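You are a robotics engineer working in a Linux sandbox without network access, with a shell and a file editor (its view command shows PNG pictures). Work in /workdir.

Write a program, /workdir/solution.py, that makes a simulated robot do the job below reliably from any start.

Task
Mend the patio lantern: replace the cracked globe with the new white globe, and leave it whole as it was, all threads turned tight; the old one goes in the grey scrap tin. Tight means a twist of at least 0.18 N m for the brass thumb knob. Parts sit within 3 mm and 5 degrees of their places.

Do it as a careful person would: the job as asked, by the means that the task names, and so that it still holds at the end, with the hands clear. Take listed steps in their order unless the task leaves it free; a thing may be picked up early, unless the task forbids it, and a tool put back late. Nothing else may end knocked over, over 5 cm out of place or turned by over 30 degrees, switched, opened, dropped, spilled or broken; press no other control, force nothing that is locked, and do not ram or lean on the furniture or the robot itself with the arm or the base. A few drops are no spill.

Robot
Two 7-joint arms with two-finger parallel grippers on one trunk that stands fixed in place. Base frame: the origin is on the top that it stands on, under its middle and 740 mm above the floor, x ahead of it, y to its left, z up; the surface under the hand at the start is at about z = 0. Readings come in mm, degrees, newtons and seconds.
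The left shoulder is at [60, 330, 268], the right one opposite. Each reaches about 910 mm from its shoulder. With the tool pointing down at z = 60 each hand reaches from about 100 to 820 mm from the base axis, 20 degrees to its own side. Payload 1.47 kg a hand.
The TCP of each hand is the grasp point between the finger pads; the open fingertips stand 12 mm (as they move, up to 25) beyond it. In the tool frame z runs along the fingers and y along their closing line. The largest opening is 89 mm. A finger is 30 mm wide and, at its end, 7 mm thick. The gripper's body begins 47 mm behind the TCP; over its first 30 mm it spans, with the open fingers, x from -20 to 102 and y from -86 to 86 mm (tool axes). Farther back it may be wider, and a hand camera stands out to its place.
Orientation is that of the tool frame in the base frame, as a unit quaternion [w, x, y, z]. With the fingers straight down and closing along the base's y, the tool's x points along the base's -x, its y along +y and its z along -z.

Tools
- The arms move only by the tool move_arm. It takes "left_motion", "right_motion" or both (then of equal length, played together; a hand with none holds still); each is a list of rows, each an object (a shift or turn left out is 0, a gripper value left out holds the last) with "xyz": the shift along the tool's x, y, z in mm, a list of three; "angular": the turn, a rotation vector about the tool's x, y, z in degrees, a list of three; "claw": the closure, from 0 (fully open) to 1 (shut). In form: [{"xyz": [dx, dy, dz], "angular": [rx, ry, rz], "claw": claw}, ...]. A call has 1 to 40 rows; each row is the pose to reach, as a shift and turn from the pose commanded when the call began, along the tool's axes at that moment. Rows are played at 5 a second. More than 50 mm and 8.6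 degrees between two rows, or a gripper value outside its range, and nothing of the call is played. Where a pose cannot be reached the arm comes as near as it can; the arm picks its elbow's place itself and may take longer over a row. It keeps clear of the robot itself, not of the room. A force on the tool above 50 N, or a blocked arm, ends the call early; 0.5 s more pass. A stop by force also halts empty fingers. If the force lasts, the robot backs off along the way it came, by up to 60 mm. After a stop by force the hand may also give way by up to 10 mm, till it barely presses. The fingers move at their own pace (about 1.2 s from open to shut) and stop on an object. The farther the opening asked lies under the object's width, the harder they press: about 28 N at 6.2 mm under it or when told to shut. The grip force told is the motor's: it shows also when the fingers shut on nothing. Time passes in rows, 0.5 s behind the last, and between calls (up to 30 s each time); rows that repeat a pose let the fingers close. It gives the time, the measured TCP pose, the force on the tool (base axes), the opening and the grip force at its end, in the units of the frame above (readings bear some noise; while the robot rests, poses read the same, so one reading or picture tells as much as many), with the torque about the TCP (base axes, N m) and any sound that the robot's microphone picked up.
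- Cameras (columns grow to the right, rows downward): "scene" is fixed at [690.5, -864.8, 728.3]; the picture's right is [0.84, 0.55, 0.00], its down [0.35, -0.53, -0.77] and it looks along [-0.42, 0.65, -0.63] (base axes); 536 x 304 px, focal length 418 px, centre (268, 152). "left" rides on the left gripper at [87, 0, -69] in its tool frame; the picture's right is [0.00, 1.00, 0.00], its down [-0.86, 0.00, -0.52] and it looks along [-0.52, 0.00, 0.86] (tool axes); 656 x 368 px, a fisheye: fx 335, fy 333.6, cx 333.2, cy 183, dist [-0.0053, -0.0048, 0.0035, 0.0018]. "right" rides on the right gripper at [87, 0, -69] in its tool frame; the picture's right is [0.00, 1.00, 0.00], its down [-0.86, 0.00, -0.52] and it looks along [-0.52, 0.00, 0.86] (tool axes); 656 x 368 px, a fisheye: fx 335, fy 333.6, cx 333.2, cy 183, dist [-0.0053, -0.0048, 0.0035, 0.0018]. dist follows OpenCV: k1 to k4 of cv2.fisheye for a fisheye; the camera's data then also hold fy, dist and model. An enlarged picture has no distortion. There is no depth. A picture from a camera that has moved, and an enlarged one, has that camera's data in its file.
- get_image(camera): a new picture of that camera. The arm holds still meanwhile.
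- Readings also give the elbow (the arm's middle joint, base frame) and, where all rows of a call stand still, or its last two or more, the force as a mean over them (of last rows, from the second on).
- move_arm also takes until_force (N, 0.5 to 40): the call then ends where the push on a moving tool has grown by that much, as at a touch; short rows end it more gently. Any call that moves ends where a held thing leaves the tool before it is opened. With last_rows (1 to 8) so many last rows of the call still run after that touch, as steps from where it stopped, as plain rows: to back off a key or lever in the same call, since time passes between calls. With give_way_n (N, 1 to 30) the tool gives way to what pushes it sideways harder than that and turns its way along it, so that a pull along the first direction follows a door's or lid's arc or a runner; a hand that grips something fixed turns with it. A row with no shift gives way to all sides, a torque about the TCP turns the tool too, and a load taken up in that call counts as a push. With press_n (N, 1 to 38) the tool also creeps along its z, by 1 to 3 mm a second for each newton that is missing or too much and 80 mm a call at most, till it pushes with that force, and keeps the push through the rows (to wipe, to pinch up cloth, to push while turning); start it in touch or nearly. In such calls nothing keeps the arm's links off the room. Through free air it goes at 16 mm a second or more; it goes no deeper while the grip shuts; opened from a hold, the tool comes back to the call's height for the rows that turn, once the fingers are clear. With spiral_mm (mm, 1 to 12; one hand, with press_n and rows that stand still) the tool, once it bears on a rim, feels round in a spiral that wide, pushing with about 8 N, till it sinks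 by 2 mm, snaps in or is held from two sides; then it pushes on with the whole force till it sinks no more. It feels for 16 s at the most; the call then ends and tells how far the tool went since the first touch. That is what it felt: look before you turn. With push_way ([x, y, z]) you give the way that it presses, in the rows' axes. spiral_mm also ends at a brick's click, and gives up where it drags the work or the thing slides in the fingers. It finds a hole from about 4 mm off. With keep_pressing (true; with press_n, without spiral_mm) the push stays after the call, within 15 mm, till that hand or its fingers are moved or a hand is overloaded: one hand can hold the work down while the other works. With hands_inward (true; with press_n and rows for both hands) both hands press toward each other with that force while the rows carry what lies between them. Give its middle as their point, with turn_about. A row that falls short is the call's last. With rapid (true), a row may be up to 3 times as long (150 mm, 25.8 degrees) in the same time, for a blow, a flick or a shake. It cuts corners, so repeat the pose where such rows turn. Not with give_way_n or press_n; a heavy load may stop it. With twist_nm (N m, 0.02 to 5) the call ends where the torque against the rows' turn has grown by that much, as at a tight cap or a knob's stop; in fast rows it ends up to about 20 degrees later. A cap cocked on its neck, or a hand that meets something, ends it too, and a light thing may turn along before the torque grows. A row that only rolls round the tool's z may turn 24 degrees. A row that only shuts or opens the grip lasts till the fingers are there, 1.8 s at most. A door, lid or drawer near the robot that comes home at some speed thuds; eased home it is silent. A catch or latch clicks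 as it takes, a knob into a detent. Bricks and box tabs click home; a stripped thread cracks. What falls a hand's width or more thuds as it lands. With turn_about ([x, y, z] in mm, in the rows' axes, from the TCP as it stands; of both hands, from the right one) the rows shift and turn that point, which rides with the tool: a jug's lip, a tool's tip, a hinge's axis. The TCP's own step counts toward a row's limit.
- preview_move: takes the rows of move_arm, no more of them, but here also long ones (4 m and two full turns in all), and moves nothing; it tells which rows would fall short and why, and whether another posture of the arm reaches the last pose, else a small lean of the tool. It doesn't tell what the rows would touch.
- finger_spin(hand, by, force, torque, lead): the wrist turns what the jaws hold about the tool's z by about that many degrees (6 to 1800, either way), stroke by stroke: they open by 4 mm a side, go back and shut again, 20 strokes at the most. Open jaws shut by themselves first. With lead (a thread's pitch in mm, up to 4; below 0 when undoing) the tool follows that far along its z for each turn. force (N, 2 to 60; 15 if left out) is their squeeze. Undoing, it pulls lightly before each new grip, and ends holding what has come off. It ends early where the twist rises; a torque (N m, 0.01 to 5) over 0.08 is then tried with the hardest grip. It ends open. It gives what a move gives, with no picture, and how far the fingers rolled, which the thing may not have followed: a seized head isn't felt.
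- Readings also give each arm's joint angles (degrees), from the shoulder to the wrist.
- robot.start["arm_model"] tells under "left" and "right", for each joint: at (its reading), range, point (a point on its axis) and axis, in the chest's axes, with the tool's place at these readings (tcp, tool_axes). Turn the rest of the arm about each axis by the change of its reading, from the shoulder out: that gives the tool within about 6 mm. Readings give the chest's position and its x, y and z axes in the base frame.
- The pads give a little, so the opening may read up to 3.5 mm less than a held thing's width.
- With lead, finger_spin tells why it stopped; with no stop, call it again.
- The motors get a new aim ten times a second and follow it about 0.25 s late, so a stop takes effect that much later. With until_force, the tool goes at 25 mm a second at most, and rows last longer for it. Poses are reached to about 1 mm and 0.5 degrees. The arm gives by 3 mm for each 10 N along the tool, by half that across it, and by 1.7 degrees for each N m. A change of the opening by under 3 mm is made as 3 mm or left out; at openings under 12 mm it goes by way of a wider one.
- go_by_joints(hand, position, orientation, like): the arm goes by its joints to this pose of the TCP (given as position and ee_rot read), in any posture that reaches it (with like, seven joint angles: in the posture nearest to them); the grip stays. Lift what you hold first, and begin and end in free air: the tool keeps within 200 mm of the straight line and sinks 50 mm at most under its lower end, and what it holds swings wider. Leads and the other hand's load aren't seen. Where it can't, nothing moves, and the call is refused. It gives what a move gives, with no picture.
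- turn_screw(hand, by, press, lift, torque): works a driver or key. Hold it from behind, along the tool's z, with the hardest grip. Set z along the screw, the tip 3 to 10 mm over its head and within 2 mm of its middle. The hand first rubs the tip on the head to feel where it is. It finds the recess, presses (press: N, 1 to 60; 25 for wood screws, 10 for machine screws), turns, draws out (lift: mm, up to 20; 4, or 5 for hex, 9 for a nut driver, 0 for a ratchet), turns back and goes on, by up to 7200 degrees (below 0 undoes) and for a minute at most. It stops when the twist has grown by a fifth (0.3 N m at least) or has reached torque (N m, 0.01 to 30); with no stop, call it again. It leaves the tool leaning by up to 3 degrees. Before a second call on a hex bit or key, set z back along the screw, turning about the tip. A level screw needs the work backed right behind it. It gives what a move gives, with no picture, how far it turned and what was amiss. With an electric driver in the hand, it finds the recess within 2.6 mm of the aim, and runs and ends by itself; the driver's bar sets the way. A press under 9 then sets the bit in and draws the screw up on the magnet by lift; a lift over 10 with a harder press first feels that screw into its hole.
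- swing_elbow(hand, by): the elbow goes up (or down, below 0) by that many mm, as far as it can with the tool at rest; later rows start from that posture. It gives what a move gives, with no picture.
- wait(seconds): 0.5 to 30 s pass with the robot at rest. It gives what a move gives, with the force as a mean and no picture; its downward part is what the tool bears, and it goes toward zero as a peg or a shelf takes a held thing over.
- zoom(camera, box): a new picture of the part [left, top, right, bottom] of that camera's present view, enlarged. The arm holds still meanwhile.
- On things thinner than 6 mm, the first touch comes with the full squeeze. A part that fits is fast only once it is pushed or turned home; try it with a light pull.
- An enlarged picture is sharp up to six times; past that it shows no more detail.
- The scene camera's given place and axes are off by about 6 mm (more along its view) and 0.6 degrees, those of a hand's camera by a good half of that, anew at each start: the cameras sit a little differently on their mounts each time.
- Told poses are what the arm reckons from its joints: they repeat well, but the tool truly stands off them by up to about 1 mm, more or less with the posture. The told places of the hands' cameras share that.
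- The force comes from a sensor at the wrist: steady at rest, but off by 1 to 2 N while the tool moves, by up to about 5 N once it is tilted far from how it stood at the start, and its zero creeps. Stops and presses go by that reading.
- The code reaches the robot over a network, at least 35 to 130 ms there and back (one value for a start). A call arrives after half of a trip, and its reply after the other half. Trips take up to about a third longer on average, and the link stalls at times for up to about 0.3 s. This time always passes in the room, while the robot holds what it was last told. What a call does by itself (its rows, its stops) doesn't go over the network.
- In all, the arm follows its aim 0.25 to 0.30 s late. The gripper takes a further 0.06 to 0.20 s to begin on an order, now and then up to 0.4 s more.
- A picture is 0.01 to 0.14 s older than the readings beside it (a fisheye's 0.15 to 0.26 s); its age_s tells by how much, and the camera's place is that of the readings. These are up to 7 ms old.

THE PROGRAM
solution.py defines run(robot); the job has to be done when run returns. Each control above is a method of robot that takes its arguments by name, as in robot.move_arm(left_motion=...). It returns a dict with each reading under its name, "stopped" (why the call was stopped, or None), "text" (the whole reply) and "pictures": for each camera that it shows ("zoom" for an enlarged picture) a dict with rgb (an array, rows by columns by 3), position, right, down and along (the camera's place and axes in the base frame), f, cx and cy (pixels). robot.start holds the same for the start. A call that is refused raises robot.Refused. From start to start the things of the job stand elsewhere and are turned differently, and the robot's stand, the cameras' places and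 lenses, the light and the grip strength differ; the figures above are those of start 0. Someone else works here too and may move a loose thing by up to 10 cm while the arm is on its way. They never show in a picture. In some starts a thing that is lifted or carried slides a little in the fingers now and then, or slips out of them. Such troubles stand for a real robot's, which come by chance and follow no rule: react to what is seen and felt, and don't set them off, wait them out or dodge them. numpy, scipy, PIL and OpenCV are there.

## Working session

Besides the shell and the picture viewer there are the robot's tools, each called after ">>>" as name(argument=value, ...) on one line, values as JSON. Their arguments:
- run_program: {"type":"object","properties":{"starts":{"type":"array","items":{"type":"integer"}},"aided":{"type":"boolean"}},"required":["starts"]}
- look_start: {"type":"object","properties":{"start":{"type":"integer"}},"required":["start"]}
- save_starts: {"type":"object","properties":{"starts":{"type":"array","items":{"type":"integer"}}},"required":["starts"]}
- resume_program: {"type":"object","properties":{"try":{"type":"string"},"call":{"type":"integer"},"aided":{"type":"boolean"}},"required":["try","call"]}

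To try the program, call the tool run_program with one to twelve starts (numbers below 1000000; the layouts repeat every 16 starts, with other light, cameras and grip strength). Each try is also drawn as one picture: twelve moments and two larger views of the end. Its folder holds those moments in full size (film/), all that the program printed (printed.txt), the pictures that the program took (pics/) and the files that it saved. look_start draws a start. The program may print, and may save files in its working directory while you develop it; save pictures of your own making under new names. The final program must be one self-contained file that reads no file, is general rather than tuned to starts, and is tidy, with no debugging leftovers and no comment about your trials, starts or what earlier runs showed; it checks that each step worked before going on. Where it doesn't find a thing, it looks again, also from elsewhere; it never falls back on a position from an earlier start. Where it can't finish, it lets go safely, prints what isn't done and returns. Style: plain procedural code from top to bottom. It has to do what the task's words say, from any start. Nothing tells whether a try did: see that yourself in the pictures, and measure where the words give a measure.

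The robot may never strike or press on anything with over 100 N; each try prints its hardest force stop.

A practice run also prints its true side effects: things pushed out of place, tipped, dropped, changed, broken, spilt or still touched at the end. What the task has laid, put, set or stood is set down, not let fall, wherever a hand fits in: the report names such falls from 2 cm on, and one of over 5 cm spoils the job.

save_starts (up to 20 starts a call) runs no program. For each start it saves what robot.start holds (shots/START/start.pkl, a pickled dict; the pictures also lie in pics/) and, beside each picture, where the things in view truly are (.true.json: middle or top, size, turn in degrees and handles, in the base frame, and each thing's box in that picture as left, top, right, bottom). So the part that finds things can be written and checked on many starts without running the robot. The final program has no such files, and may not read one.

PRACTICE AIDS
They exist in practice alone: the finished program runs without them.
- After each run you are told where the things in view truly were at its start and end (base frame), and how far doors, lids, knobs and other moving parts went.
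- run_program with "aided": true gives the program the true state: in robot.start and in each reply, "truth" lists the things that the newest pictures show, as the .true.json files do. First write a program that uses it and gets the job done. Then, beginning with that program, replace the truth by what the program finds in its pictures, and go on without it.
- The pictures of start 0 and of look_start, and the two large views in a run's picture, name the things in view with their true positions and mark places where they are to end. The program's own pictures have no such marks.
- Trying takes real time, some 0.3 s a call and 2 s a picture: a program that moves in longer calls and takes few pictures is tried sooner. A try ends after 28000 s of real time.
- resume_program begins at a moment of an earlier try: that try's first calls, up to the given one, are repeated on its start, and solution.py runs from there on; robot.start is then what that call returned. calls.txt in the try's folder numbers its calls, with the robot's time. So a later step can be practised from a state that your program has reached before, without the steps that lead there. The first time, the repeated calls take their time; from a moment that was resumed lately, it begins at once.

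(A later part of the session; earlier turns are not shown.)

View /workdir/dev/all_right.png

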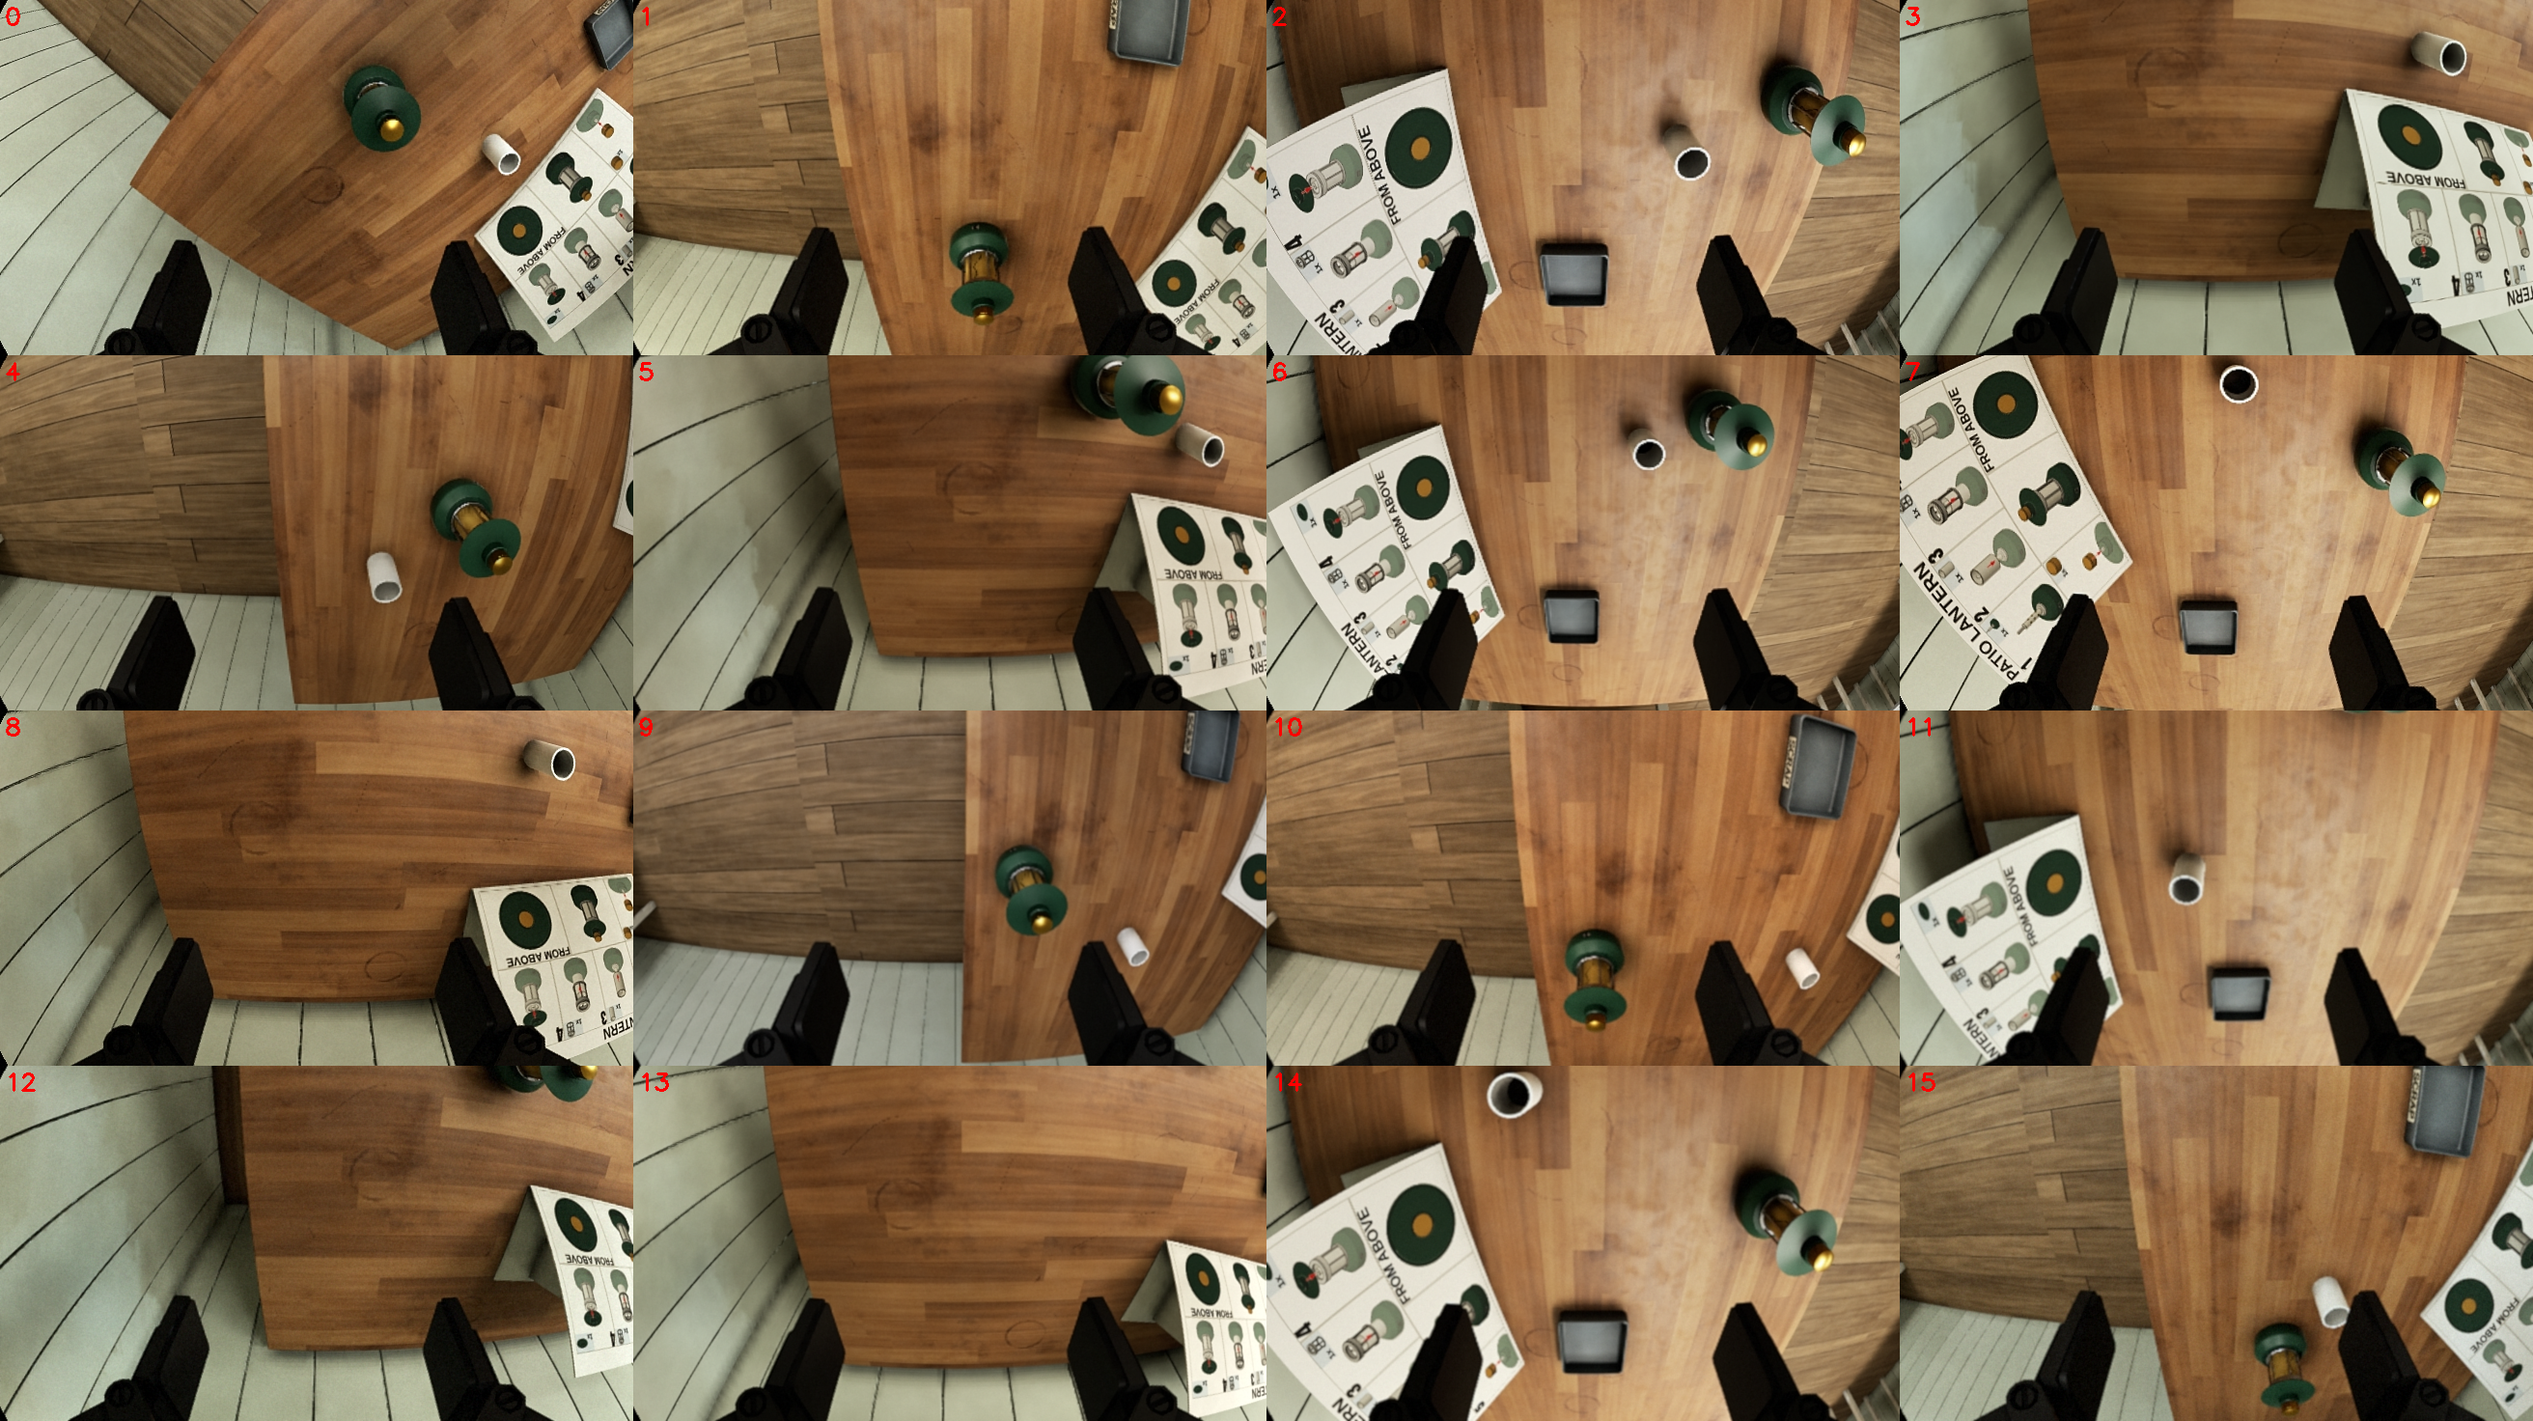

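>>> look_start(start=2)

```text
t: 0.0
left_position: [348.0, 383.6, 397.0]
left_ee_rot: [0.001, -0.001, 1.0, 0.002]
left_wrist_force: [0.0, 0.0, -0.1]
left_wrist_torque: [0.01, 0.01, 0.0]
left_opening: 88.7
left_grasp_force: 0.1
left_joint angles: [-53.0, -39.7, 25.6, 118.8, 16.1, 97.6, 149.6]
left_elbow: [-13.0, 195.8, 524.0]
right_position: [462.7, 3.0, 312.9]
right_ee_rot: [0.0, 0.0, 1.0, 0.0]
right_wrist_force: [0.0, -0.1, 0.0]
right_wrist_torque: [0.01, 0.01, 0.0]
right_opening: 88.7
right_grasp_force: 0.0
right_joint angles: [27.2, 8.8, 13.7, 92.6, -2.1, 78.9, -138.9]
right_elbow: [139.0, -276.0, 549.9]
chest position: [0.0, -0.1, 267.8]
chest axes: [[1.0, -0.0002, 0.0], [0.0002, 1.0, 0.0], [0.0, 0.0, 1.0]]
pictures: runs/002_start2/pics/000_scene.png, runs/002_start2/pics/000_right.png, runs/002_start2/pics/000_left.png
```

```bash
cd /workdir; cat > dev/lib0.py <<'EOF'
import numpy as np, cv2, json, pickle
from scipy.spatial.transform import Rotation as Rot

def rotm(q):
    return Rot.from_quat([q[1],q[2],q[3],q[0]]).as_matrix()
def quat(R):
    q=Rot.from_matrix(R).as_quat(); return [float(q[3]),float(q[0]),float(q[1]),float(q[2])]
def down(yaw, tilt=0.0):
    # tool z down; tool x along base heading yaw (deg); tilt about the tool y
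    a=np.radians(yaw)
    x=np.array([np.cos(a),np.sin(a),0]); z=np.array([0,0,-1.]); y=np.cross(z,x)
    return np.column_stack([x,y,z])@Rot.from_rotvec([0,np.radians(tilt),0]).as_matrix()
class S: pass
def init(robot):
    S.robot=robot; S.last=robot.start
    S.P={h:np.array(robot.start[h+'_position'],float) for h in ('left','right')}
    S.R={h:rotm(robot.start[h+'_ee_rot']) for h in ('left','right')}
def rows_to(h,p,R,step=40,astep=8):
    p0,R0=S.P[h],S.R[h]
    d=R0.T@(np.array(p,float)-p0); rv=np.degrees(Rot.from_matrix(R0.T@R).as_rotvec())
    n=int(max(1,np.ceil(np.linalg.norm(d)/step),np.ceil(np.linalg.norm(rv)/astep)))
    return [{'xyz':(d*k/n).tolist(),'angular':(rv*k/n).tolist()} for k in range(1,n+1)]
def go(h,p,R=None,claw=None,step=40,astep=8,hold=0,**kw):
    R=S.R[h] if R is None else R
    rows=rows_to(h,p,R,step,astep)
    rows+= [dict(rows[-1]) for _ in range(hold)]
    if claw is not None:
        for r in rows: r['claw']=claw
    r=S.robot.move_arm(**{h+'_motion':rows},**kw)
    S.last=r
    if r['stopped']:
        S.P[h]=np.array(r[h+'_position'],float); S.R[h]=rotm(r[h+'_ee_rot'])
    else:
        S.P[h]=np.array(p,float); S.R[h]=R
    print('go',h,np.round(p,1),'->',r[h+'_position'],'F',r[h+'_wrist_force'],'T',r[h+'_wrist_torque'],'op',r[h+'_opening'],r[h+'_grasp_force'],'stop',r['stopped'])
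    return r
def truth(r=None):
    r=r or S.last
    t=r['truth']
    t=t['things'] if isinstance(t,dict) else t
    return {x['name']:x for x in t}
def save(name,pic):
    cv2.imwrite(name+'.png',pic['rgb'][:,:,::-1])
    pickle.dump(pic,open(name+'.pkl','wb'))
EOF
cat dev/lib0.py > solution.py; cat >> solution.py <<'EOF'
def run(robot):
    init(robot)
    print(type(robot.start['truth']), robot.start['truth'])
    T=truth(robot.start)
    c=np.array(T['lantern base']['centre'])
    r=robot.zoom(camera='scene',box=[220,205,310,300]); print(r['text']); print({k:v for k,v in r['pictures']['zoom'].items() if k!='rgb'}, r['pictures']['zoom']['rgb'].shape)
    r=robot.zoom(camera='scene',box=[335,40,536,255])
    r=robot.zoom(camera='left',box=[220,0,590,368])
    h='right'
    r=go(h,[c[0],c[1],260],down(180)); print(r['text'], r['pictures'].keys())
    r=robot.get_image(camera=h); print(r['text'])
    r=robot.zoom(camera=h,box=[230,80,430,280]); print({k:v for k,v in r['pictures']['zoom'].items() if k!='rgb'}, r['pictures']['zoom']['rgb'].shape)
    r=go(h,[c[0]-120,c[1],260],down(180,-45)); print(r['text'])
    r=go(h,[c[0]-100,c[1],130],down(180,-45)); print(r['text'])
    r=robot.get_image(camera=h)
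    r=robot.zoom(camera=h,box=[180,30,480,330])
EOF
```

```text
(no output)
```

>>> run_program(starts=[0], aided=true)

```text
start 0: the program ran to its end; ended at 6 s after 10 calls; force stops 0; side effects: none; picture: runs/003_start0/film.png
truly, at the start (base frame, mm): lantern base middle [411.0, -463.0, 74.0], turned -177.0 degrees; new white globe middle [497.0, -229.0, 35.0], turned -18.0 degrees; wire guard middle [411.0, -463.0, 82.0], turned -177.0 degrees; lantern hood middle [411.0, -463.0, 131.0], turned -177.0 degrees; brass thumb knob middle [411.0, -463.0, 151.0], turned -177.0 degrees; cracked globe middle [411.0, -463.0, 79.0], turned -177.0 degrees; lantern scrap top [226.0, 14.0, 4.0], turned -45.0 degrees; lantern leaflet middle [583.0, -19.0, 133.0], turned -31.0 degrees; grey scrap tin middle [226.0, 14.0, 15.0], turned -45.0 degrees
truly, at the end (base frame, mm): lantern base middle [411.0, -463.0, 74.0], turned -177.0 degrees; new white globe middle [497.0, -229.0, 35.0], turned -18.0 degrees; wire guard middle [411.0, -463.0, 82.0], turned -177.0 degrees; lantern hood middle [411.0, -463.0, 131.0], turned -177.0 degrees; brass thumb knob middle [411.0, -463.0, 151.0], turned -177.0 degrees; cracked globe middle [411.0, -463.0, 79.0], turned -177.0 degrees; lantern scrap top [226.0, 14.0, 4.0], turned -45.0 degrees; lantern leaflet middle [583.0, -19.0, 133.0], turned -31.0 degrees; grey scrap tin middle [226.0, 14.0, 15.0], turned -45.0 degrees
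ight_opening: 88.8
right_grasp_force: 0.0
right_joint angles: [-49.3, -21.5, 25.1, 130.9, 9.5, 69.1, 150.9]
right_elbow: [36.0, -268.0, 558.0]
right joints allow a turn about the tool's z of: [70.0, -340.0]
chest position: [0.0, 0.3, 267.9]
chest axes: [[1.0, 0.0, 0.0], [0.0, 1.0, 0.0], [0.0, 0.0, 1.0]] dict_keys([])
taken
{'position': array([ 323.7, -462.7,  328. ]), 'right': array([1.e-04, 1.e+00, 5.e-04]), 'down': array([ 8.562e-01, -3.000e-04,  5.168e-01]), 'along': array([ 5.168e-01,  4.000e-04, -8.562e-01]), 'f': 1024.7, 'cx': 339.0, 'cy': 338.2, 'age_s': 0.223} (656, 656, 3)
go right [ 291. -463.  260.] -> [290.6, -462.7, 259.4] F [0.2, -0.4, 0.6] T [0.05, 0.12, 0.05] op 88.8 0.1 stop None
t: 3.8
left_position: [462.5, -10.9, 343.9]
left_ee_rot: [0.0, 0.0, 1.0, 0.0]
left_wrist_force: [-0.1, -0.1, 0.1]
left_wrist_torque: [0.02, -0.01, 0.0]
left_opening: 88.8
left_grasp_force: 0.0
left_joint angles: [25.9, 10.5, 16.4, 85.5, -3.0, 84.4, -137.7]
left_elbow: [146.2, 271.9, 546.9]
right_position: [290.6, -462.7, 259.4]
right_ee_rot: [0.386, -0.001, 0.923, 0.002]
right_wrist_force: [0.2, -0.4, 0.6]
right_wrist_torque: [0.05, 0.12, 0.05]
right_opening: 88.8
right_grasp_force: 0.1
right_joint angles: [-46.2, -80.3, -9.8, 176.6, 29.2, 56.0, 118.8]
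right_elbow: [-139.9, -134.1, 368.0]
right joints allow a turn about the tool's z of: [50.0, -350.0]
chest position: [0.0, 0.3, 267.9]
chest axes: [[1.0, 0.0, 0.0], [0.0, 1.0, 0.0], [0.0, 0.0, 1.0]]
go right [ 311. -463.  130.] -> [302.8, -463.7, 191.1] F [0.2, -0.3, 0.7] T [0.03, 0.12, 0.04] op 88.8 0.1 stop None
t: 6.0
left_position: [462.6, -10.9, 344.0]
left_ee_rot: [0.0, 0.0, 1.0, 0.0]
left_wrist_force: [-0.1, -0.1, 0.0]
left_wrist_torque: [0.01, -0.02, 0.0]
left_opening: 88.8
left_grasp_force: 0.1
left_joint angles: [25.9, 10.5, 16.4, 85.5, -3.0, 84.4, -137.7]
left_elbow: [146.2, 271.9, 546.9]
right_position: [302.8, -463.7, 191.1]
right_ee_rot: [0.384, -0.002, 0.924, 0.002]
right_wrist_force: [0.2, -0.3, 0.7]
right_wrist_torque: [0.03, 0.12, 0.04]
right_opening: 88.8
right_grasp_force: 0.1
right_joint angles: [-9.7, -115.8, -78.5, 181.3, -71.3, 70.8, 171.8]
right_elbow: [-213.0, -334.9, 150.0]
right hand out of reach, approached as far as the arm can: row 3 (row 3: joint 2, 4 at its end (1 is at the shoulder); short by 29.0 mm and 0.0 degrees)
right joints allow a turn about the tool's z of: [0.0, -340.0]
chest position: [0.0, 0.3, 267.9]
chest axes: [[1.0, 0.0001, 0.0], [-0.0001, 1.0, 0.0], [0.0, 0.0, 1.0]]
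```

```bash
cd /workdir; ls -R runs/003_start0; cat runs/003_start0/calls.txt | cut -c1-200; head -c 3500 runs/003_start0/printed.txt
```

```text
runs/003_start0:
calls.txt
film
film.png
pics
printed.txt
solution.py

runs/003_start0/film:
00_0s.png
01_0s.png
02_0s.png
03_6s.png
04_6s.png
05_6s.png
06_6s.png
07_6s.png
08_6s.png
09_6s.png
10_6s.png
11_6s.png

runs/003_start0/pics:
000_left.json
000_left.png
000_right.json
000_right.png
000_scene.json
000_scene.png
001_zoom.json
001_zoom.png
002_zoom.json
002_zoom.png
003_zoom.json
003_zoom.png
005_right.json
005_right.png
006_zoom.json
006_zoom.png
010_right.json
010_right.png
011_zoom.json
011_zoom.png
1 0.1 s zoom
2 0.1 s zoom
3 0.2 s zoom
4 1.8 s move_arm
5 1.9 s get_image
6 1.9 s zoom
7 3.8 s move_arm
8 6.0 s move_arm
9 6.1 s get_image
10 6.3 s zoom
<class 'list'> [{'name': 'lantern base', 'centre': [411.0, -463.0, 74.0], 'size': [96.0, 96.0, 148.0], 'yaw': -177.0, 'tilt': 0, 'foot_top_z': [0.0, 148.0]}, {'name': 'new white globe', 'centre': [497.0, -229.0, 35.0], 'size': [44.0, 44.0, 70.0], 'yaw': -18.0, 'tilt': 0, 'foot_top_z': [0.0, 70.0]}, {'name': 'wire guard', 'centre': [411.0, -463.0, 82.0], 'size': [58.0, 58.0, 75.0], 'yaw': -177.0, 'tilt': 0, 'foot_top_z': [44.0, 119.0]}, {'name': 'lantern hood', 'centre': [411.0, -463.0, 131.0], 'size': [88.0, 88.0, 21.0], 'yaw': -177.0, 'tilt': 0, 'foot_top_z': [121.0, 142.0]}, {'name': 'brass thumb knob', 'centre': [411.0, -463.0, 151.0], 'size': [27.0, 27.0, 19.0], 'yaw': -177.0, 'tilt': 0, 'foot_top_z': [141.0, 160.0]}, {'name': 'cracked globe', 'centre': [411.0, -463.0, 79.0], 'size': [44.0, 44.0, 70.0], 'yaw': -177.0, 'tilt': 0, 'foot_top_z': [44.0, 114.0]}, {'name': 'lantern scrap', 'top': [226.0, 14.0, 4.0], 'size': [134.0, 104.0], 'yaw': -45.0}, {'name': 'lantern leaflet',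 'centre': [583.0, -19.0, 133.0], 'size': [420.0, 193.0, 265.0], 'yaw': -31.0, 'tilt': 0, 'foot_top_z': [0.0, 265.0]}, {'name': 'grey scrap tin', 'centre': [226.0, 14.0, 15.0], 'size': [140.0, 110.0, 30.0], 'yaw': -45.0, 'tilt': 0, 'foot_top_z': [0.0, 30.0]}]
3.20 times; it has an f, cx and cy of its own
{'position': array([ 690.5, -864.8,  728.3]), 'right': array([0.8361, 0.5485, 0.    ]), 'down': array([ 0.3482, -0.5308, -0.7726]), 'along': array([-0.4238,  0.646 , -0.6348]), 'f': 1336.4, 'cx': 277.6, 'cy': -169.6, 'age_s': 0.088} (304, 536, 3)
go right [ 411. -463.  260.] -> [410.8, -462.9, 259.6] F [0.1, 0.2, 0.2] T [-0.03, 0.01, 0.0] op 88.8 0.0 stop None
t: 1.8
left_position: [462.5, -10.9, 344.0]
left_ee_rot: [0.0, 0.0, 1.0, 0.0]
left_wrist_force: [0.1, 0.1, -0.1]
left_wrist_torque: [-0.01, 0.01, 0.0]
left_opening: 88.8
left_grasp_force: 0.0
left_joint angles: [25.9, 10.4, 16.4, 85.6, -3.0, 84.4, -137.7]
left_elbow: [146.2, 271.9, 546.9]
right_position: [410.8, -462.9, 259.6]
right_ee_rot: [-0.001, 0.001, 1.0, 0.0]
right_wrist_force: [0.1, 0.2, 0.2]
right_wrist_torque: [-0.03, 0.01, 0.0]
right_opening: 88.8
right_grasp_force: 0.0
right_joint angles: [-49.3, -21.5, 25.1, 130.9, 9.5, 69.1, 150.9]
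right_elbow: [36.0, -268.0, 558.0]
right joints allow a turn about the tool's z of: [70.0, -340.0]
chest position: [0.0, 0.3, 267.9]
chest axes: [[1.0, 0.0, 0.0], [0.0, 1.0, 0.0], [0.0, 0.0, 1.0]] dict_keys([])
taken
{'position': array([ 323.7, -462.7,  328. ]), 'right': array([1.e-04, 1.e+00, 5.e-04]), 'down': array([ 8.562e-01, -3.000e-04,  5.168e-01]), 'along': array([ 5.168e-01,  4.000e-04, -8.562e-01]), 'f': 1024.7, 'cx': 339.0, 'cy': 338.2, 'age_s': 0.223} (656, 656, 3)
go right [ 291. -463.  260.] -> [290.6, -462.7, 259.4] F [0.2, -0.4, 0.6] T [0.05, 0.12, 0.05] op 88.8 0.1 stop None
t: 3.8
left_position: [462.5, -10.9, 343.9]
left_ee_rot: [0.0, 0.0, 1.0, 0.0]
left_wrist_force: [-0.1, -0.1, 0.1]
left_wrist_torque: [0.02, -0.01, 0.0]
left_opening: 88.8
left_grasp_force: 0.0
left_joint angles: [25.9, 10.5, 16.4, 85.5, -3.0, 84.4, -137.7]
left_elbow: [146.2, 271.9, 546.9]
right_position: [290.6, -462.7, 259.4]
right_ee_rot: [0.386, -0.001, 0.923, 0.002]
right_wrist_force: [0.2, -0.4, 0.6]
right_wrist_torque: [0.05, 0.12, 0.05]
right_opening: 88.8
right_grasp_force: 0.1
right_joint angles: [-46.2, -80.3, -9.8, 176.6, 29.2, 56.0, 118.8]
right_elbow: [-139.9, -134.1, 368.0]
right joints allow a turn about the tool's z of: [50.0, -350.0]
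chest position: [0.0, 0.3, 
```

View /workdir/runs/003_start0/pics/002_zoom.png

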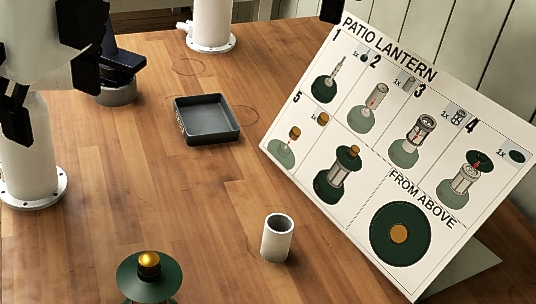

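View /workdir/runs/003_start0/pics/003_zoom.png

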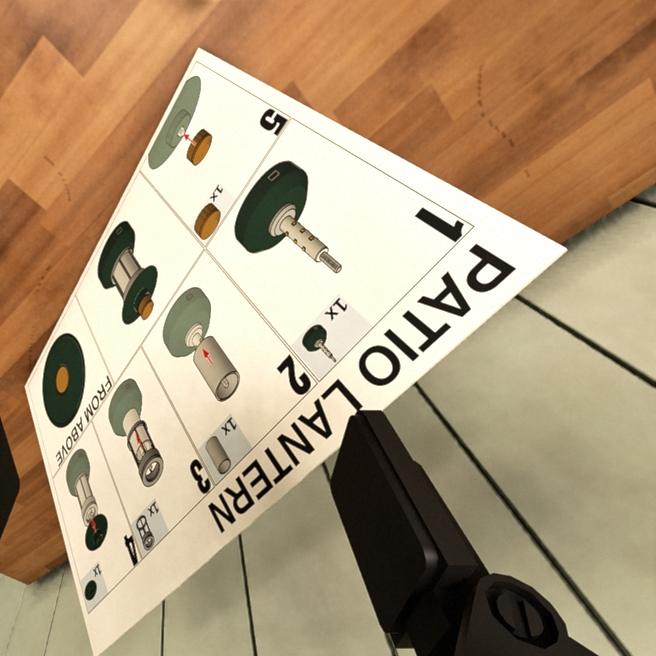

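View /workdir/runs/003_start0/pics/006_zoom.png

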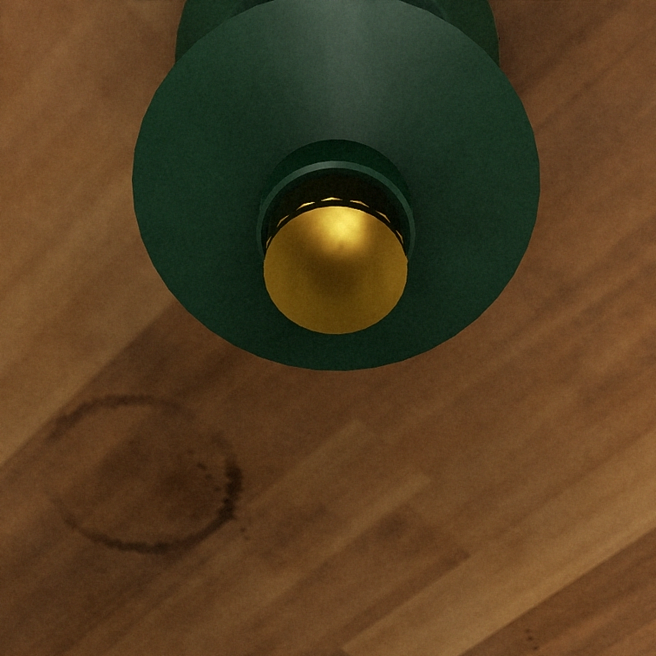

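View /workdir/runs/003_start0/pics/011_zoom.png

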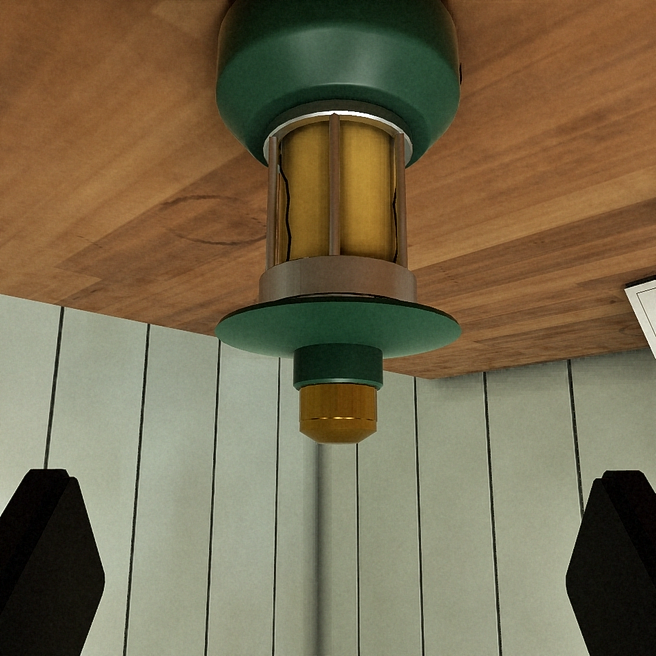

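```bash
cd /workdir; cat dev/lib0.py > solution.py; cat >> solution.py <<'EOF'
def show(names=('lantern base','brass thumb knob','lantern hood','wire guard','cracked globe')):
    T=truth(S.robot.get_image(camera='scene'))
    print('   ',[(n.split()[-1],T[n]['centre'],T[n]['yaw'],T[n]['tilt']) for n in names if n in T])
def run(robot):
    init(robot)
    T=truth(robot.start)
    c=np.array(T['lantern base']['centre'])
    h='right'
    q=[400,-300]
    go(h,[q[0],q[1],260],down(180))
    for claw in (0,0.2,0.35,0.5,0.7,0.85,1.0):
        go(h,[q[0],q[1],35],claw=claw,hold=6)
        r=go(h,[q[0],q[1],5],step=1,until_force=3)
        r=robot.wait(seconds=0.5); print('TOUCH',claw,r[h+'_opening'],r[h+'_position'],r[h+'_wrist_force'])
    go(h,[q[0],q[1],260],claw=0.5)
    go(h,[c[0],c[1],260])
    go(h,[c[0],c[1],169],hold=2)
    r=go(h,[c[0],c[1],169],claw=1,hold=4); print(r['text'])
    show()
    for k in range(1,9):
        r=go(h,[c[0],c[1],169],down(180+3*k),hold=2)
        show(('lantern base','brass thumb knob'))
EOF
```

```text
(no output)
```

>>> run_program(starts=[0], aided=true)

```text
start 0: the program ran to its end; ended at 70 s after 43 calls; force stops 0; side effects: lantern knob is still touched; picture: runs/004_start0/film.png
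truly, at the start (base frame, mm): lantern base middle [411.0, -463.0, 74.0], turned -177.0 degrees; new white globe middle [497.0, -229.0, 35.0], turned -18.0 degrees; wire guard middle [411.0, -463.0, 82.0], turned -177.0 degrees; lantern hood middle [411.0, -463.0, 131.0], turned -177.0 degrees; brass thumb knob middle [411.0, -463.0, 151.0], turned -177.0 degrees; cracked globe middle [411.0, -463.0, 79.0], turned -177.0 degrees; lantern scrap top [226.0, 14.0, 4.0], turned -45.0 degrees; lantern leaflet middle [583.0, -19.0, 133.0], turned -31.0 degrees; grey scrap tin middle [226.0, 14.0, 15.0], turned -45.0 degrees
truly, at the end (base frame, mm): lantern base middle [411.0, -465.0, 74.0], turned -156.0 degrees; new white globe middle [497.0, -229.0, 35.0], turned -18.0 degrees; wire guard middle [411.0, -465.0, 82.0], turned -156.0 degrees; lantern hood middle [411.0, -465.0, 131.0], turned -156.0 degrees; brass thumb knob middle [411.0, -465.0, 151.0], turned -153.0 degrees; cracked globe middle [411.0, -465.0, 79.0], turned -156.0 degrees; lantern scrap top [226.0, 14.0, 4.0], turned -45.0 degrees; lantern leaflet middle [583.0, -19.0, 133.0], turned -31.0 degrees; grey scrap tin middle [226.0, 14.0, 15.0], turned -45.0 degrees
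.5, -3.0, 84.4, -137.7]
left_elbow: [146.2, 271.9, 546.9]
right_position: [411.6, -463.5, 168.5]
right_ee_rot: [0.0, -0.002, 1.0, 0.0]
right_wrist_force: [-0.5, -2.7, 0.2]
right_mean force: [-0.54, -1.72, 0.05]
right_wrist_torque: [0.0, -0.06, -0.01]
right_opening: 26.9
right_grasp_force: 28.3
right_joint angles: [-66.8, -19.0, 44.3, 141.1, 16.3, 53.8, 146.0]
right_elbow: [70.0, -260.8, 557.0]
right joints allow a turn about the tool's z of: [60.0, -330.0]
chest position: [0.0, 0.3, 267.9]
chest axes: [[1.0, 0.0, 0.0], [0.0, 1.0, 0.0], [0.0, 0.0, 1.0]]
    [('base', [411.0, -463.0, 74.0], -177.0, 0), ('knob', [411.0, -463.0, 151.0], -177.0, 0), ('hood', [411.0, -463.0, 131.0], -177.0, 0), ('guard', [411.0, -463.0, 82.0], -177.0, 0), ('globe', [411.0, -463.0, 79.0], -177.0, 0)]
go right [ 411. -463.  169.] -> [411.7, -462.9, 168.5] F [1.7, 1.8, 0.4] T [0.03, -0.03, -0.03] op 26.9 27.9 stop None
    [('base', [411.0, -463.0, 74.0], -175.0, 0), ('knob', [411.0, -463.0, 151.0], -174.0, 0)]
go right [ 411. -463.  169.] -> [410.5, -463.6, 168.6] F [-2.1, 1.3, 1.2] T [0.02, 0.03, -0.03] op 26.9 28.1 stop None
    [('base', [409.0, -463.0, 74.0], -173.0, 0), ('knob', [409.0, -463.0, 151.0], -171.0, 0)]
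go right [ 411. -463.  169.] -> [410.6, -464.9, 168.8] F [-2.2, -1.8, 0.2] T [-0.13, 0.07, -0.04] op 26.9 27.8 stop None
    [('base', [409.0, -465.0, 74.0], -170.0, 0), ('knob', [409.0, -465.0, 151.0], -168.0, 0)]
go right [ 411. -463.  169.] -> [412.0, -464.2, 168.7] F [1.9, -2.1, -0.1] T [-0.17, -0.11, 0.01] op 26.9 28.3 stop None
    [('base', [411.0, -464.0, 74.0], -167.0, 0), ('knob', [411.0, -464.0, 151.0], -165.0, 0)]
go right [ 411. -463.  169.] -> [411.9, -463.2, 168.6] F [1.6, 0.0, -0.1] T [0.07, 0.01, -0.04] op 26.9 27.4 stop None
    [('base', [411.0, -463.0, 74.0], -164.0, 0), ('knob', [411.0, -463.0, 151.0], -162.0, 0)]
go right [ 411. -463.  169.] -> [410.5, -463.2, 168.6] F [-1.1, 1.9, 0.6] T [0.01, 0.0, -0.05] op 26.9 28.0 stop None
    [('base', [410.0, -463.0, 74.0], -162.0, 0), ('knob', [410.0, -463.0, 151.0], -159.0, 0)]
go right [ 411. -463.  169.] -> [410.5, -464.3, 168.8] F [-1.8, -2.1, 0.2] T [-0.06, -0.03, -0.01] op 26.9 28.1 stop None
    [('base', [409.0, -465.0, 74.0], -159.0, 0), ('knob', [410.0, -465.0, 151.0], -156.0, 0)]
go right [ 411. -463.  169.] -> [412.1, -464.1, 168.9] F [0.3, -2.6, 0.1] T [-0.09, -0.08, -0.01] op 26.9 28.6 stop None
    [('base', [411.0, -465.0, 74.0], -156.0, 0), ('knob', [411.0, -465.0, 151.0], -153.0, 0)]
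```

```bash
cd /workdir; d=$(ls -d runs/*/ | tail -1); echo $d; grep -E "TOUCH|^go.*169|^   " $d/printed.txt | cut -c1-220
```

```text
runs/004_start0/
TOUCH 0 88.8 [400.2, -299.8, 11.9] [0.0, 0.7, 1.6]
TOUCH 0.2 70.8 [399.8, -300.6, 18.2] [0.0, -0.2, 0.7]
TOUCH 0.35 58.0 [400.0, -300.2, 21.4] [-0.1, -0.2, 0.5]
TOUCH 0.5 44.9 [400.0, -298.8, 23.3] [0.2, -0.2, 0.5]
TOUCH 0.7 26.9 [399.4, -300.3, 24.8] [0.2, 0.0, 0.5]
TOUCH 0.85 12.9 [400.2, -299.9, 24.9] [-0.2, 0.1, 0.3]
TOUCH 1.0 0.0 [400.2, -300.2, 24.1] [-0.1, 0.1, 0.4]
go right [ 411. -463.  169.] -> [411.6, -463.1, 168.4] F [-0.5, 0.0, 0.0] T [0.0, -0.07, 0.0] op 44.4 0.0 stop None
go right [ 411. -463.  169.] -> [411.6, -463.5, 168.5] F [-0.5, -2.7, 0.2] T [0.0, -0.06, -0.01] op 26.9 28.3 stop None
    [('base', [411.0, -463.0, 74.0], -177.0, 0), ('knob', [411.0, -463.0, 151.0], -177.0, 0), ('hood', [411.0, -463.0, 131.0], -177.0, 0), ('guard', [411.0, -463.0, 82.0], -177.0, 0), ('globe', [411.0, -463.0, 79.0], -17
go right [ 411. -463.  169.] -> [411.7, -462.9, 168.5] F [1.7, 1.8, 0.4] T [0.03, -0.03, -0.03] op 26.9 27.9 stop None
    [('base', [411.0, -463.0, 74.0], -175.0, 0), ('knob', [411.0, -463.0, 151.0], -174.0, 0)]
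go right [ 411. -463.  169.] -> [410.5, -463.6, 168.6] F [-2.1, 1.3, 1.2] T [0.02, 0.03, -0.03] op 26.9 28.1 stop None
    [('base', [409.0, -463.0, 74.0], -173.0, 0), ('knob', [409.0, -463.0, 151.0], -171.0, 0)]
go right [ 411. -463.  169.] -> [410.6, -464.9, 168.8] F [-2.2, -1.8, 0.2] T [-0.13, 0.07, -0.04] op 26.9 27.8 stop None
    [('base', [409.0, -465.0, 74.0], -170.0, 0), ('knob', [409.0, -465.0, 151.0], -168.0, 0)]
go right [ 411. -463.  169.] -> [412.0, -464.2, 168.7] F [1.9, -2.1, -0.1] T [-0.17, -0.11, 0.01] op 26.9 28.3 stop None
    [('base', [411.0, -464.0, 74.0], -167.0, 0), ('knob', [411.0, -464.0, 151.0], -165.0, 0)]
go right [ 411. -463.  169.] -> [411.9, -463.2, 168.6] F [1.6, 0.0, -0.1] T [0.07, 0.01, -0.04] op 26.9 27.4 stop None
    [('base', [411.0, -463.0, 74.0], -164.0, 0), ('knob', [411.0, -463.0, 151.0], -162.0, 0)]
go right [ 411. -463.  169.] -> [410.5, -463.2, 168.6] F [-1.1, 1.9, 0.6] T [0.01, 0.0, -0.05] op 26.9 28.0 stop None
    [('base', [410.0, -463.0, 74.0], -162.0, 0), ('knob', [410.0, -463.0, 151.0], -159.0, 0)]
go right [ 411. -463.  169.] -> [410.5, -464.3, 168.8] F [-1.8, -2.1, 0.2] T [-0.06, -0.03, -0.01] op 26.9 28.1 stop None
    [('base', [409.0, -465.0, 74.0], -159.0, 0), ('knob', [410.0, -465.0, 151.0], -156.0, 0)]
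go right [ 411. -463.  169.] -> [412.1, -464.1, 168.9] F [0.3, -2.6, 0.1] T [-0.09, -0.08, -0.01] op 26.9 28.6 stop None
    [('base', [411.0, -465.0, 74.0], -156.0, 0), ('knob', [411.0, -465.0, 151.0], -153.0, 0)]
```

```bash
cd /workdir; cat >> dev/lib0.py <<'EOF'
def show(names=('lantern base','brass thumb knob','lantern hood','wire guard','cracked globe')):
    T=truth(S.robot.get_image(camera='scene'))
    print('   ',[(n.split()[-1],T[n]['centre'],T[n]['yaw'],T[n]['tilt']) for n in names if n in T])
def rep(h,r,tag=''):
    R=rotm(r[h+'_ee_rot'])
    print(tag,'t',r['t'],r[h+'_position'],'yaw %.1f'%np.degrees(np.arctan2(R[1,0],R[0,0])),'F',r[h+'_wrist_force'],'T',r[h+'_wrist_torque'],'op',r[h+'_opening'],r[h+'_grasp_force'],'stop',r['stopped'])
    extra=[l for l in r['text'].split('\n') if not l.startswith(('left_','right_','chest','t:')) and 'joints allow' not in l]
    if extra: print('      ',extra)
    if 'truth' in r and r['truth']:
        T=truth(r); print('     tr',[(n.split()[-1],T[n]['centre'],T[n]['yaw'],T[n]['tilt']) for n in ('lantern base','brass thumb knob','lantern hood') if n in T])
    return r
EOF
cat dev/lib0.py > solution.py; cat >> solution.py <<'EOF'
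def run(robot):
    init(robot)
    T=truth(robot.start)
    c=np.array(T['lantern base']['centre'])
    h='right'
    go(h,[c[0],c[1],260],down(150),claw=0.5)
    go(h,[c[0],c[1],169],hold=2)
    r=go(h,[c[0],c[1],169],claw=1,hold=4)
    rep(h,r)
    r=rep(h,robot.move_arm(right_motion=[{}]*6,press_n=20),'press')
    r=rep(h,robot.wait(seconds=0.5),'wait')
    for k in range(8):
        r=rep(h,robot.move_arm(right_motion=[{'angular':[0,0,-3]}],press_n=20),'turn')
    show()
    for k in range(3):
        r=rep(h,robot.move_arm(right_motion=[{'angular':[0,0,-10]},{'angular':[0,0,-20]}],press_n=10),'turn')
    show()
    r=rep(h,robot.move_arm(right_motion=[{}]*4,press_n=1),'press')
    for k in range(3):
        r=rep(h,robot.finger_spin(hand=h,by=-360,force=20,lead=-1.5),'spin')
        show()
EOF
```

```text
(no output)
```

>>> run_program(starts=[0], aided=true)

```text
start 0: the program ran to its end; ended at 112 s after 25 calls; force stops 0; side effects: none; picture: runs/005_start0/film.png
truly, at the start (base frame, mm): lantern base middle [411.0, -463.0, 74.0], turned -177.0 degrees; new white globe middle [497.0, -229.0, 35.0], turned -18.0 degrees; wire guard middle [411.0, -463.0, 82.0], turned -177.0 degrees; lantern hood middle [411.0, -463.0, 131.0], turned -177.0 degrees; brass thumb knob middle [411.0, -463.0, 151.0], turned -177.0 degrees; cracked globe middle [411.0, -463.0, 79.0], turned -177.0 degrees; lantern scrap top [226.0, 14.0, 4.0], turned -45.0 degrees; lantern leaflet middle [583.0, -19.0, 133.0], turned -31.0 degrees; grey scrap tin middle [226.0, 14.0, 15.0], turned -45.0 degrees
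truly, at the end (base frame, mm): lantern base middle [412.0, -464.0, 74.0], turned -173.0 degrees; new white globe middle [497.0, -229.0, 35.0], turned -18.0 degrees; wire guard middle [412.0, -464.0, 82.0], turned -173.0 degrees; lantern hood middle [412.0, -465.0, 131.0], turned -157.0 degrees; brass thumb knob middle [412.0, -464.0, 155.0], turned -99.0 degrees; cracked globe middle [412.0, -464.0, 79.0], turned -173.0 degrees; lantern scrap top [226.0, 14.0, 4.0], turned -45.0 degrees; lantern leaflet middle [583.0, -19.0, 133.0], turned -31.0 degrees; grey scrap tin middle [226.0, 14.0, 15.0], turned -45.0 degrees
T [0.15, 0.15, -0.02] op 26.5 27.9 stop None
     tr [('base', [412.0, -465.0, 74.0], -174.0, 0), ('knob', [412.0, -465.0, 151.0], -119.0, 0), ('hood', [412.0, -466.0, 131.0], -159.0, 0)]
turn t 17.7 [412.5, -463.6, 166.6] yaw -125.7 F [-2.3, -0.9, 11.2] T [-0.04, 0.03, -0.03] op 26.5 28.2 stop None
     tr [('base', [412.0, -465.0, 74.0], -174.0, 0), ('knob', [412.0, -465.0, 151.0], -99.0, 0), ('hood', [412.0, -466.0, 131.0], -159.0, 0)]
    [('base', [412.0, -465.0, 74.0], -174.0, 0), ('knob', [412.0, -465.0, 151.0], -99.0, 0), ('hood', [412.0, -466.0, 131.0], -159.0, 0), ('guard', [412.0, -465.0, 82.0], -174.0, 0), ('globe', [412.0, -465.0, 79.0], -174.0, 0)]
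press t 19.2 [412.5, -463.6, 166.5] yaw -125.7 F [2.5, -1.6, 0.6] T [-0.11, -0.09, 0.0] op 26.5 28.2 stop None
     tr [('base', [412.0, -465.0, 74.0], -174.0, 0), ('knob', [412.0, -465.0, 151.0], -99.0, 0), ('hood', [412.0, -466.0, 131.0], -159.0, 0)]
spin t 43.6 [411.6, -464.0, 167.7] yaw 54.3 F [-0.2, -0.2, 0.0] T [0.03, -0.03, 0.01] op 39.1 0.1 stop None
       ['fingers rolled: -360.0', 'strokes: 3']
     tr [('base', [412.0, -464.0, 74.0], -173.0, 0), ('knob', [412.0, -464.0, 152.0], -99.0, 0), ('hood', [412.0, -465.0, 131.0], -157.0, 0)]
    [('base', [412.0, -464.0, 74.0], -173.0, 0), ('knob', [412.0, -464.0, 152.0], -99.0, 0), ('hood', [412.0, -465.0, 131.0], -157.0, 0), ('guard', [412.0, -464.0, 82.0], -173.0, 0), ('globe', [412.0, -464.0, 79.0], -173.0, 0)]
spin t 77.7 [411.3, -464.4, 168.9] yaw 54.7 F [-0.1, 0.0, -0.2] T [0.0, -0.01, -0.01] op 39.1 0.1 stop None
       ['fingers rolled: -360.0', 'strokes: 3']
     tr [('base', [412.0, -464.0, 74.0], -173.0, 0), ('knob', [412.0, -464.0, 154.0], -99.0, 0), ('hood', [412.0, -465.0, 131.0], -157.0, 0)]
    [('base', [412.0, -464.0, 74.0], -173.0, 0), ('knob', [412.0, -464.0, 154.0], -99.0, 0), ('hood', [412.0, -465.0, 131.0], -157.0, 0), ('guard', [412.0, -464.0, 82.0], -173.0, 0), ('globe', [412.0, -464.0, 79.0], -173.0, 0)]
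spin t 111.8 [411.3, -464.0, 170.2] yaw 54.8 F [0.0, 0.1, 0.1] T [-0.02, 0.01, 0.0] op 39.1 0.0 stop None
       ['fingers rolled: -360.0', 'strokes: 4']
     tr [('base', [412.0, -464.0, 74.0], -173.0, 0), ('knob', [412.0, -464.0, 155.0], -99.0, 0), ('hood', [412.0, -465.0, 131.0], -157.0, 0)]
    [('base', [412.0, -464.0, 74.0], -173.0, 0), ('knob', [412.0, -464.0, 155.0], -99.0, 0), ('hood', [412.0, -465.0, 131.0], -157.0, 0), ('guard', [412.0, -464.0, 82.0], -173.0, 0), ('globe', [412.0, -464.0, 79.0], -173.0, 0)]
```

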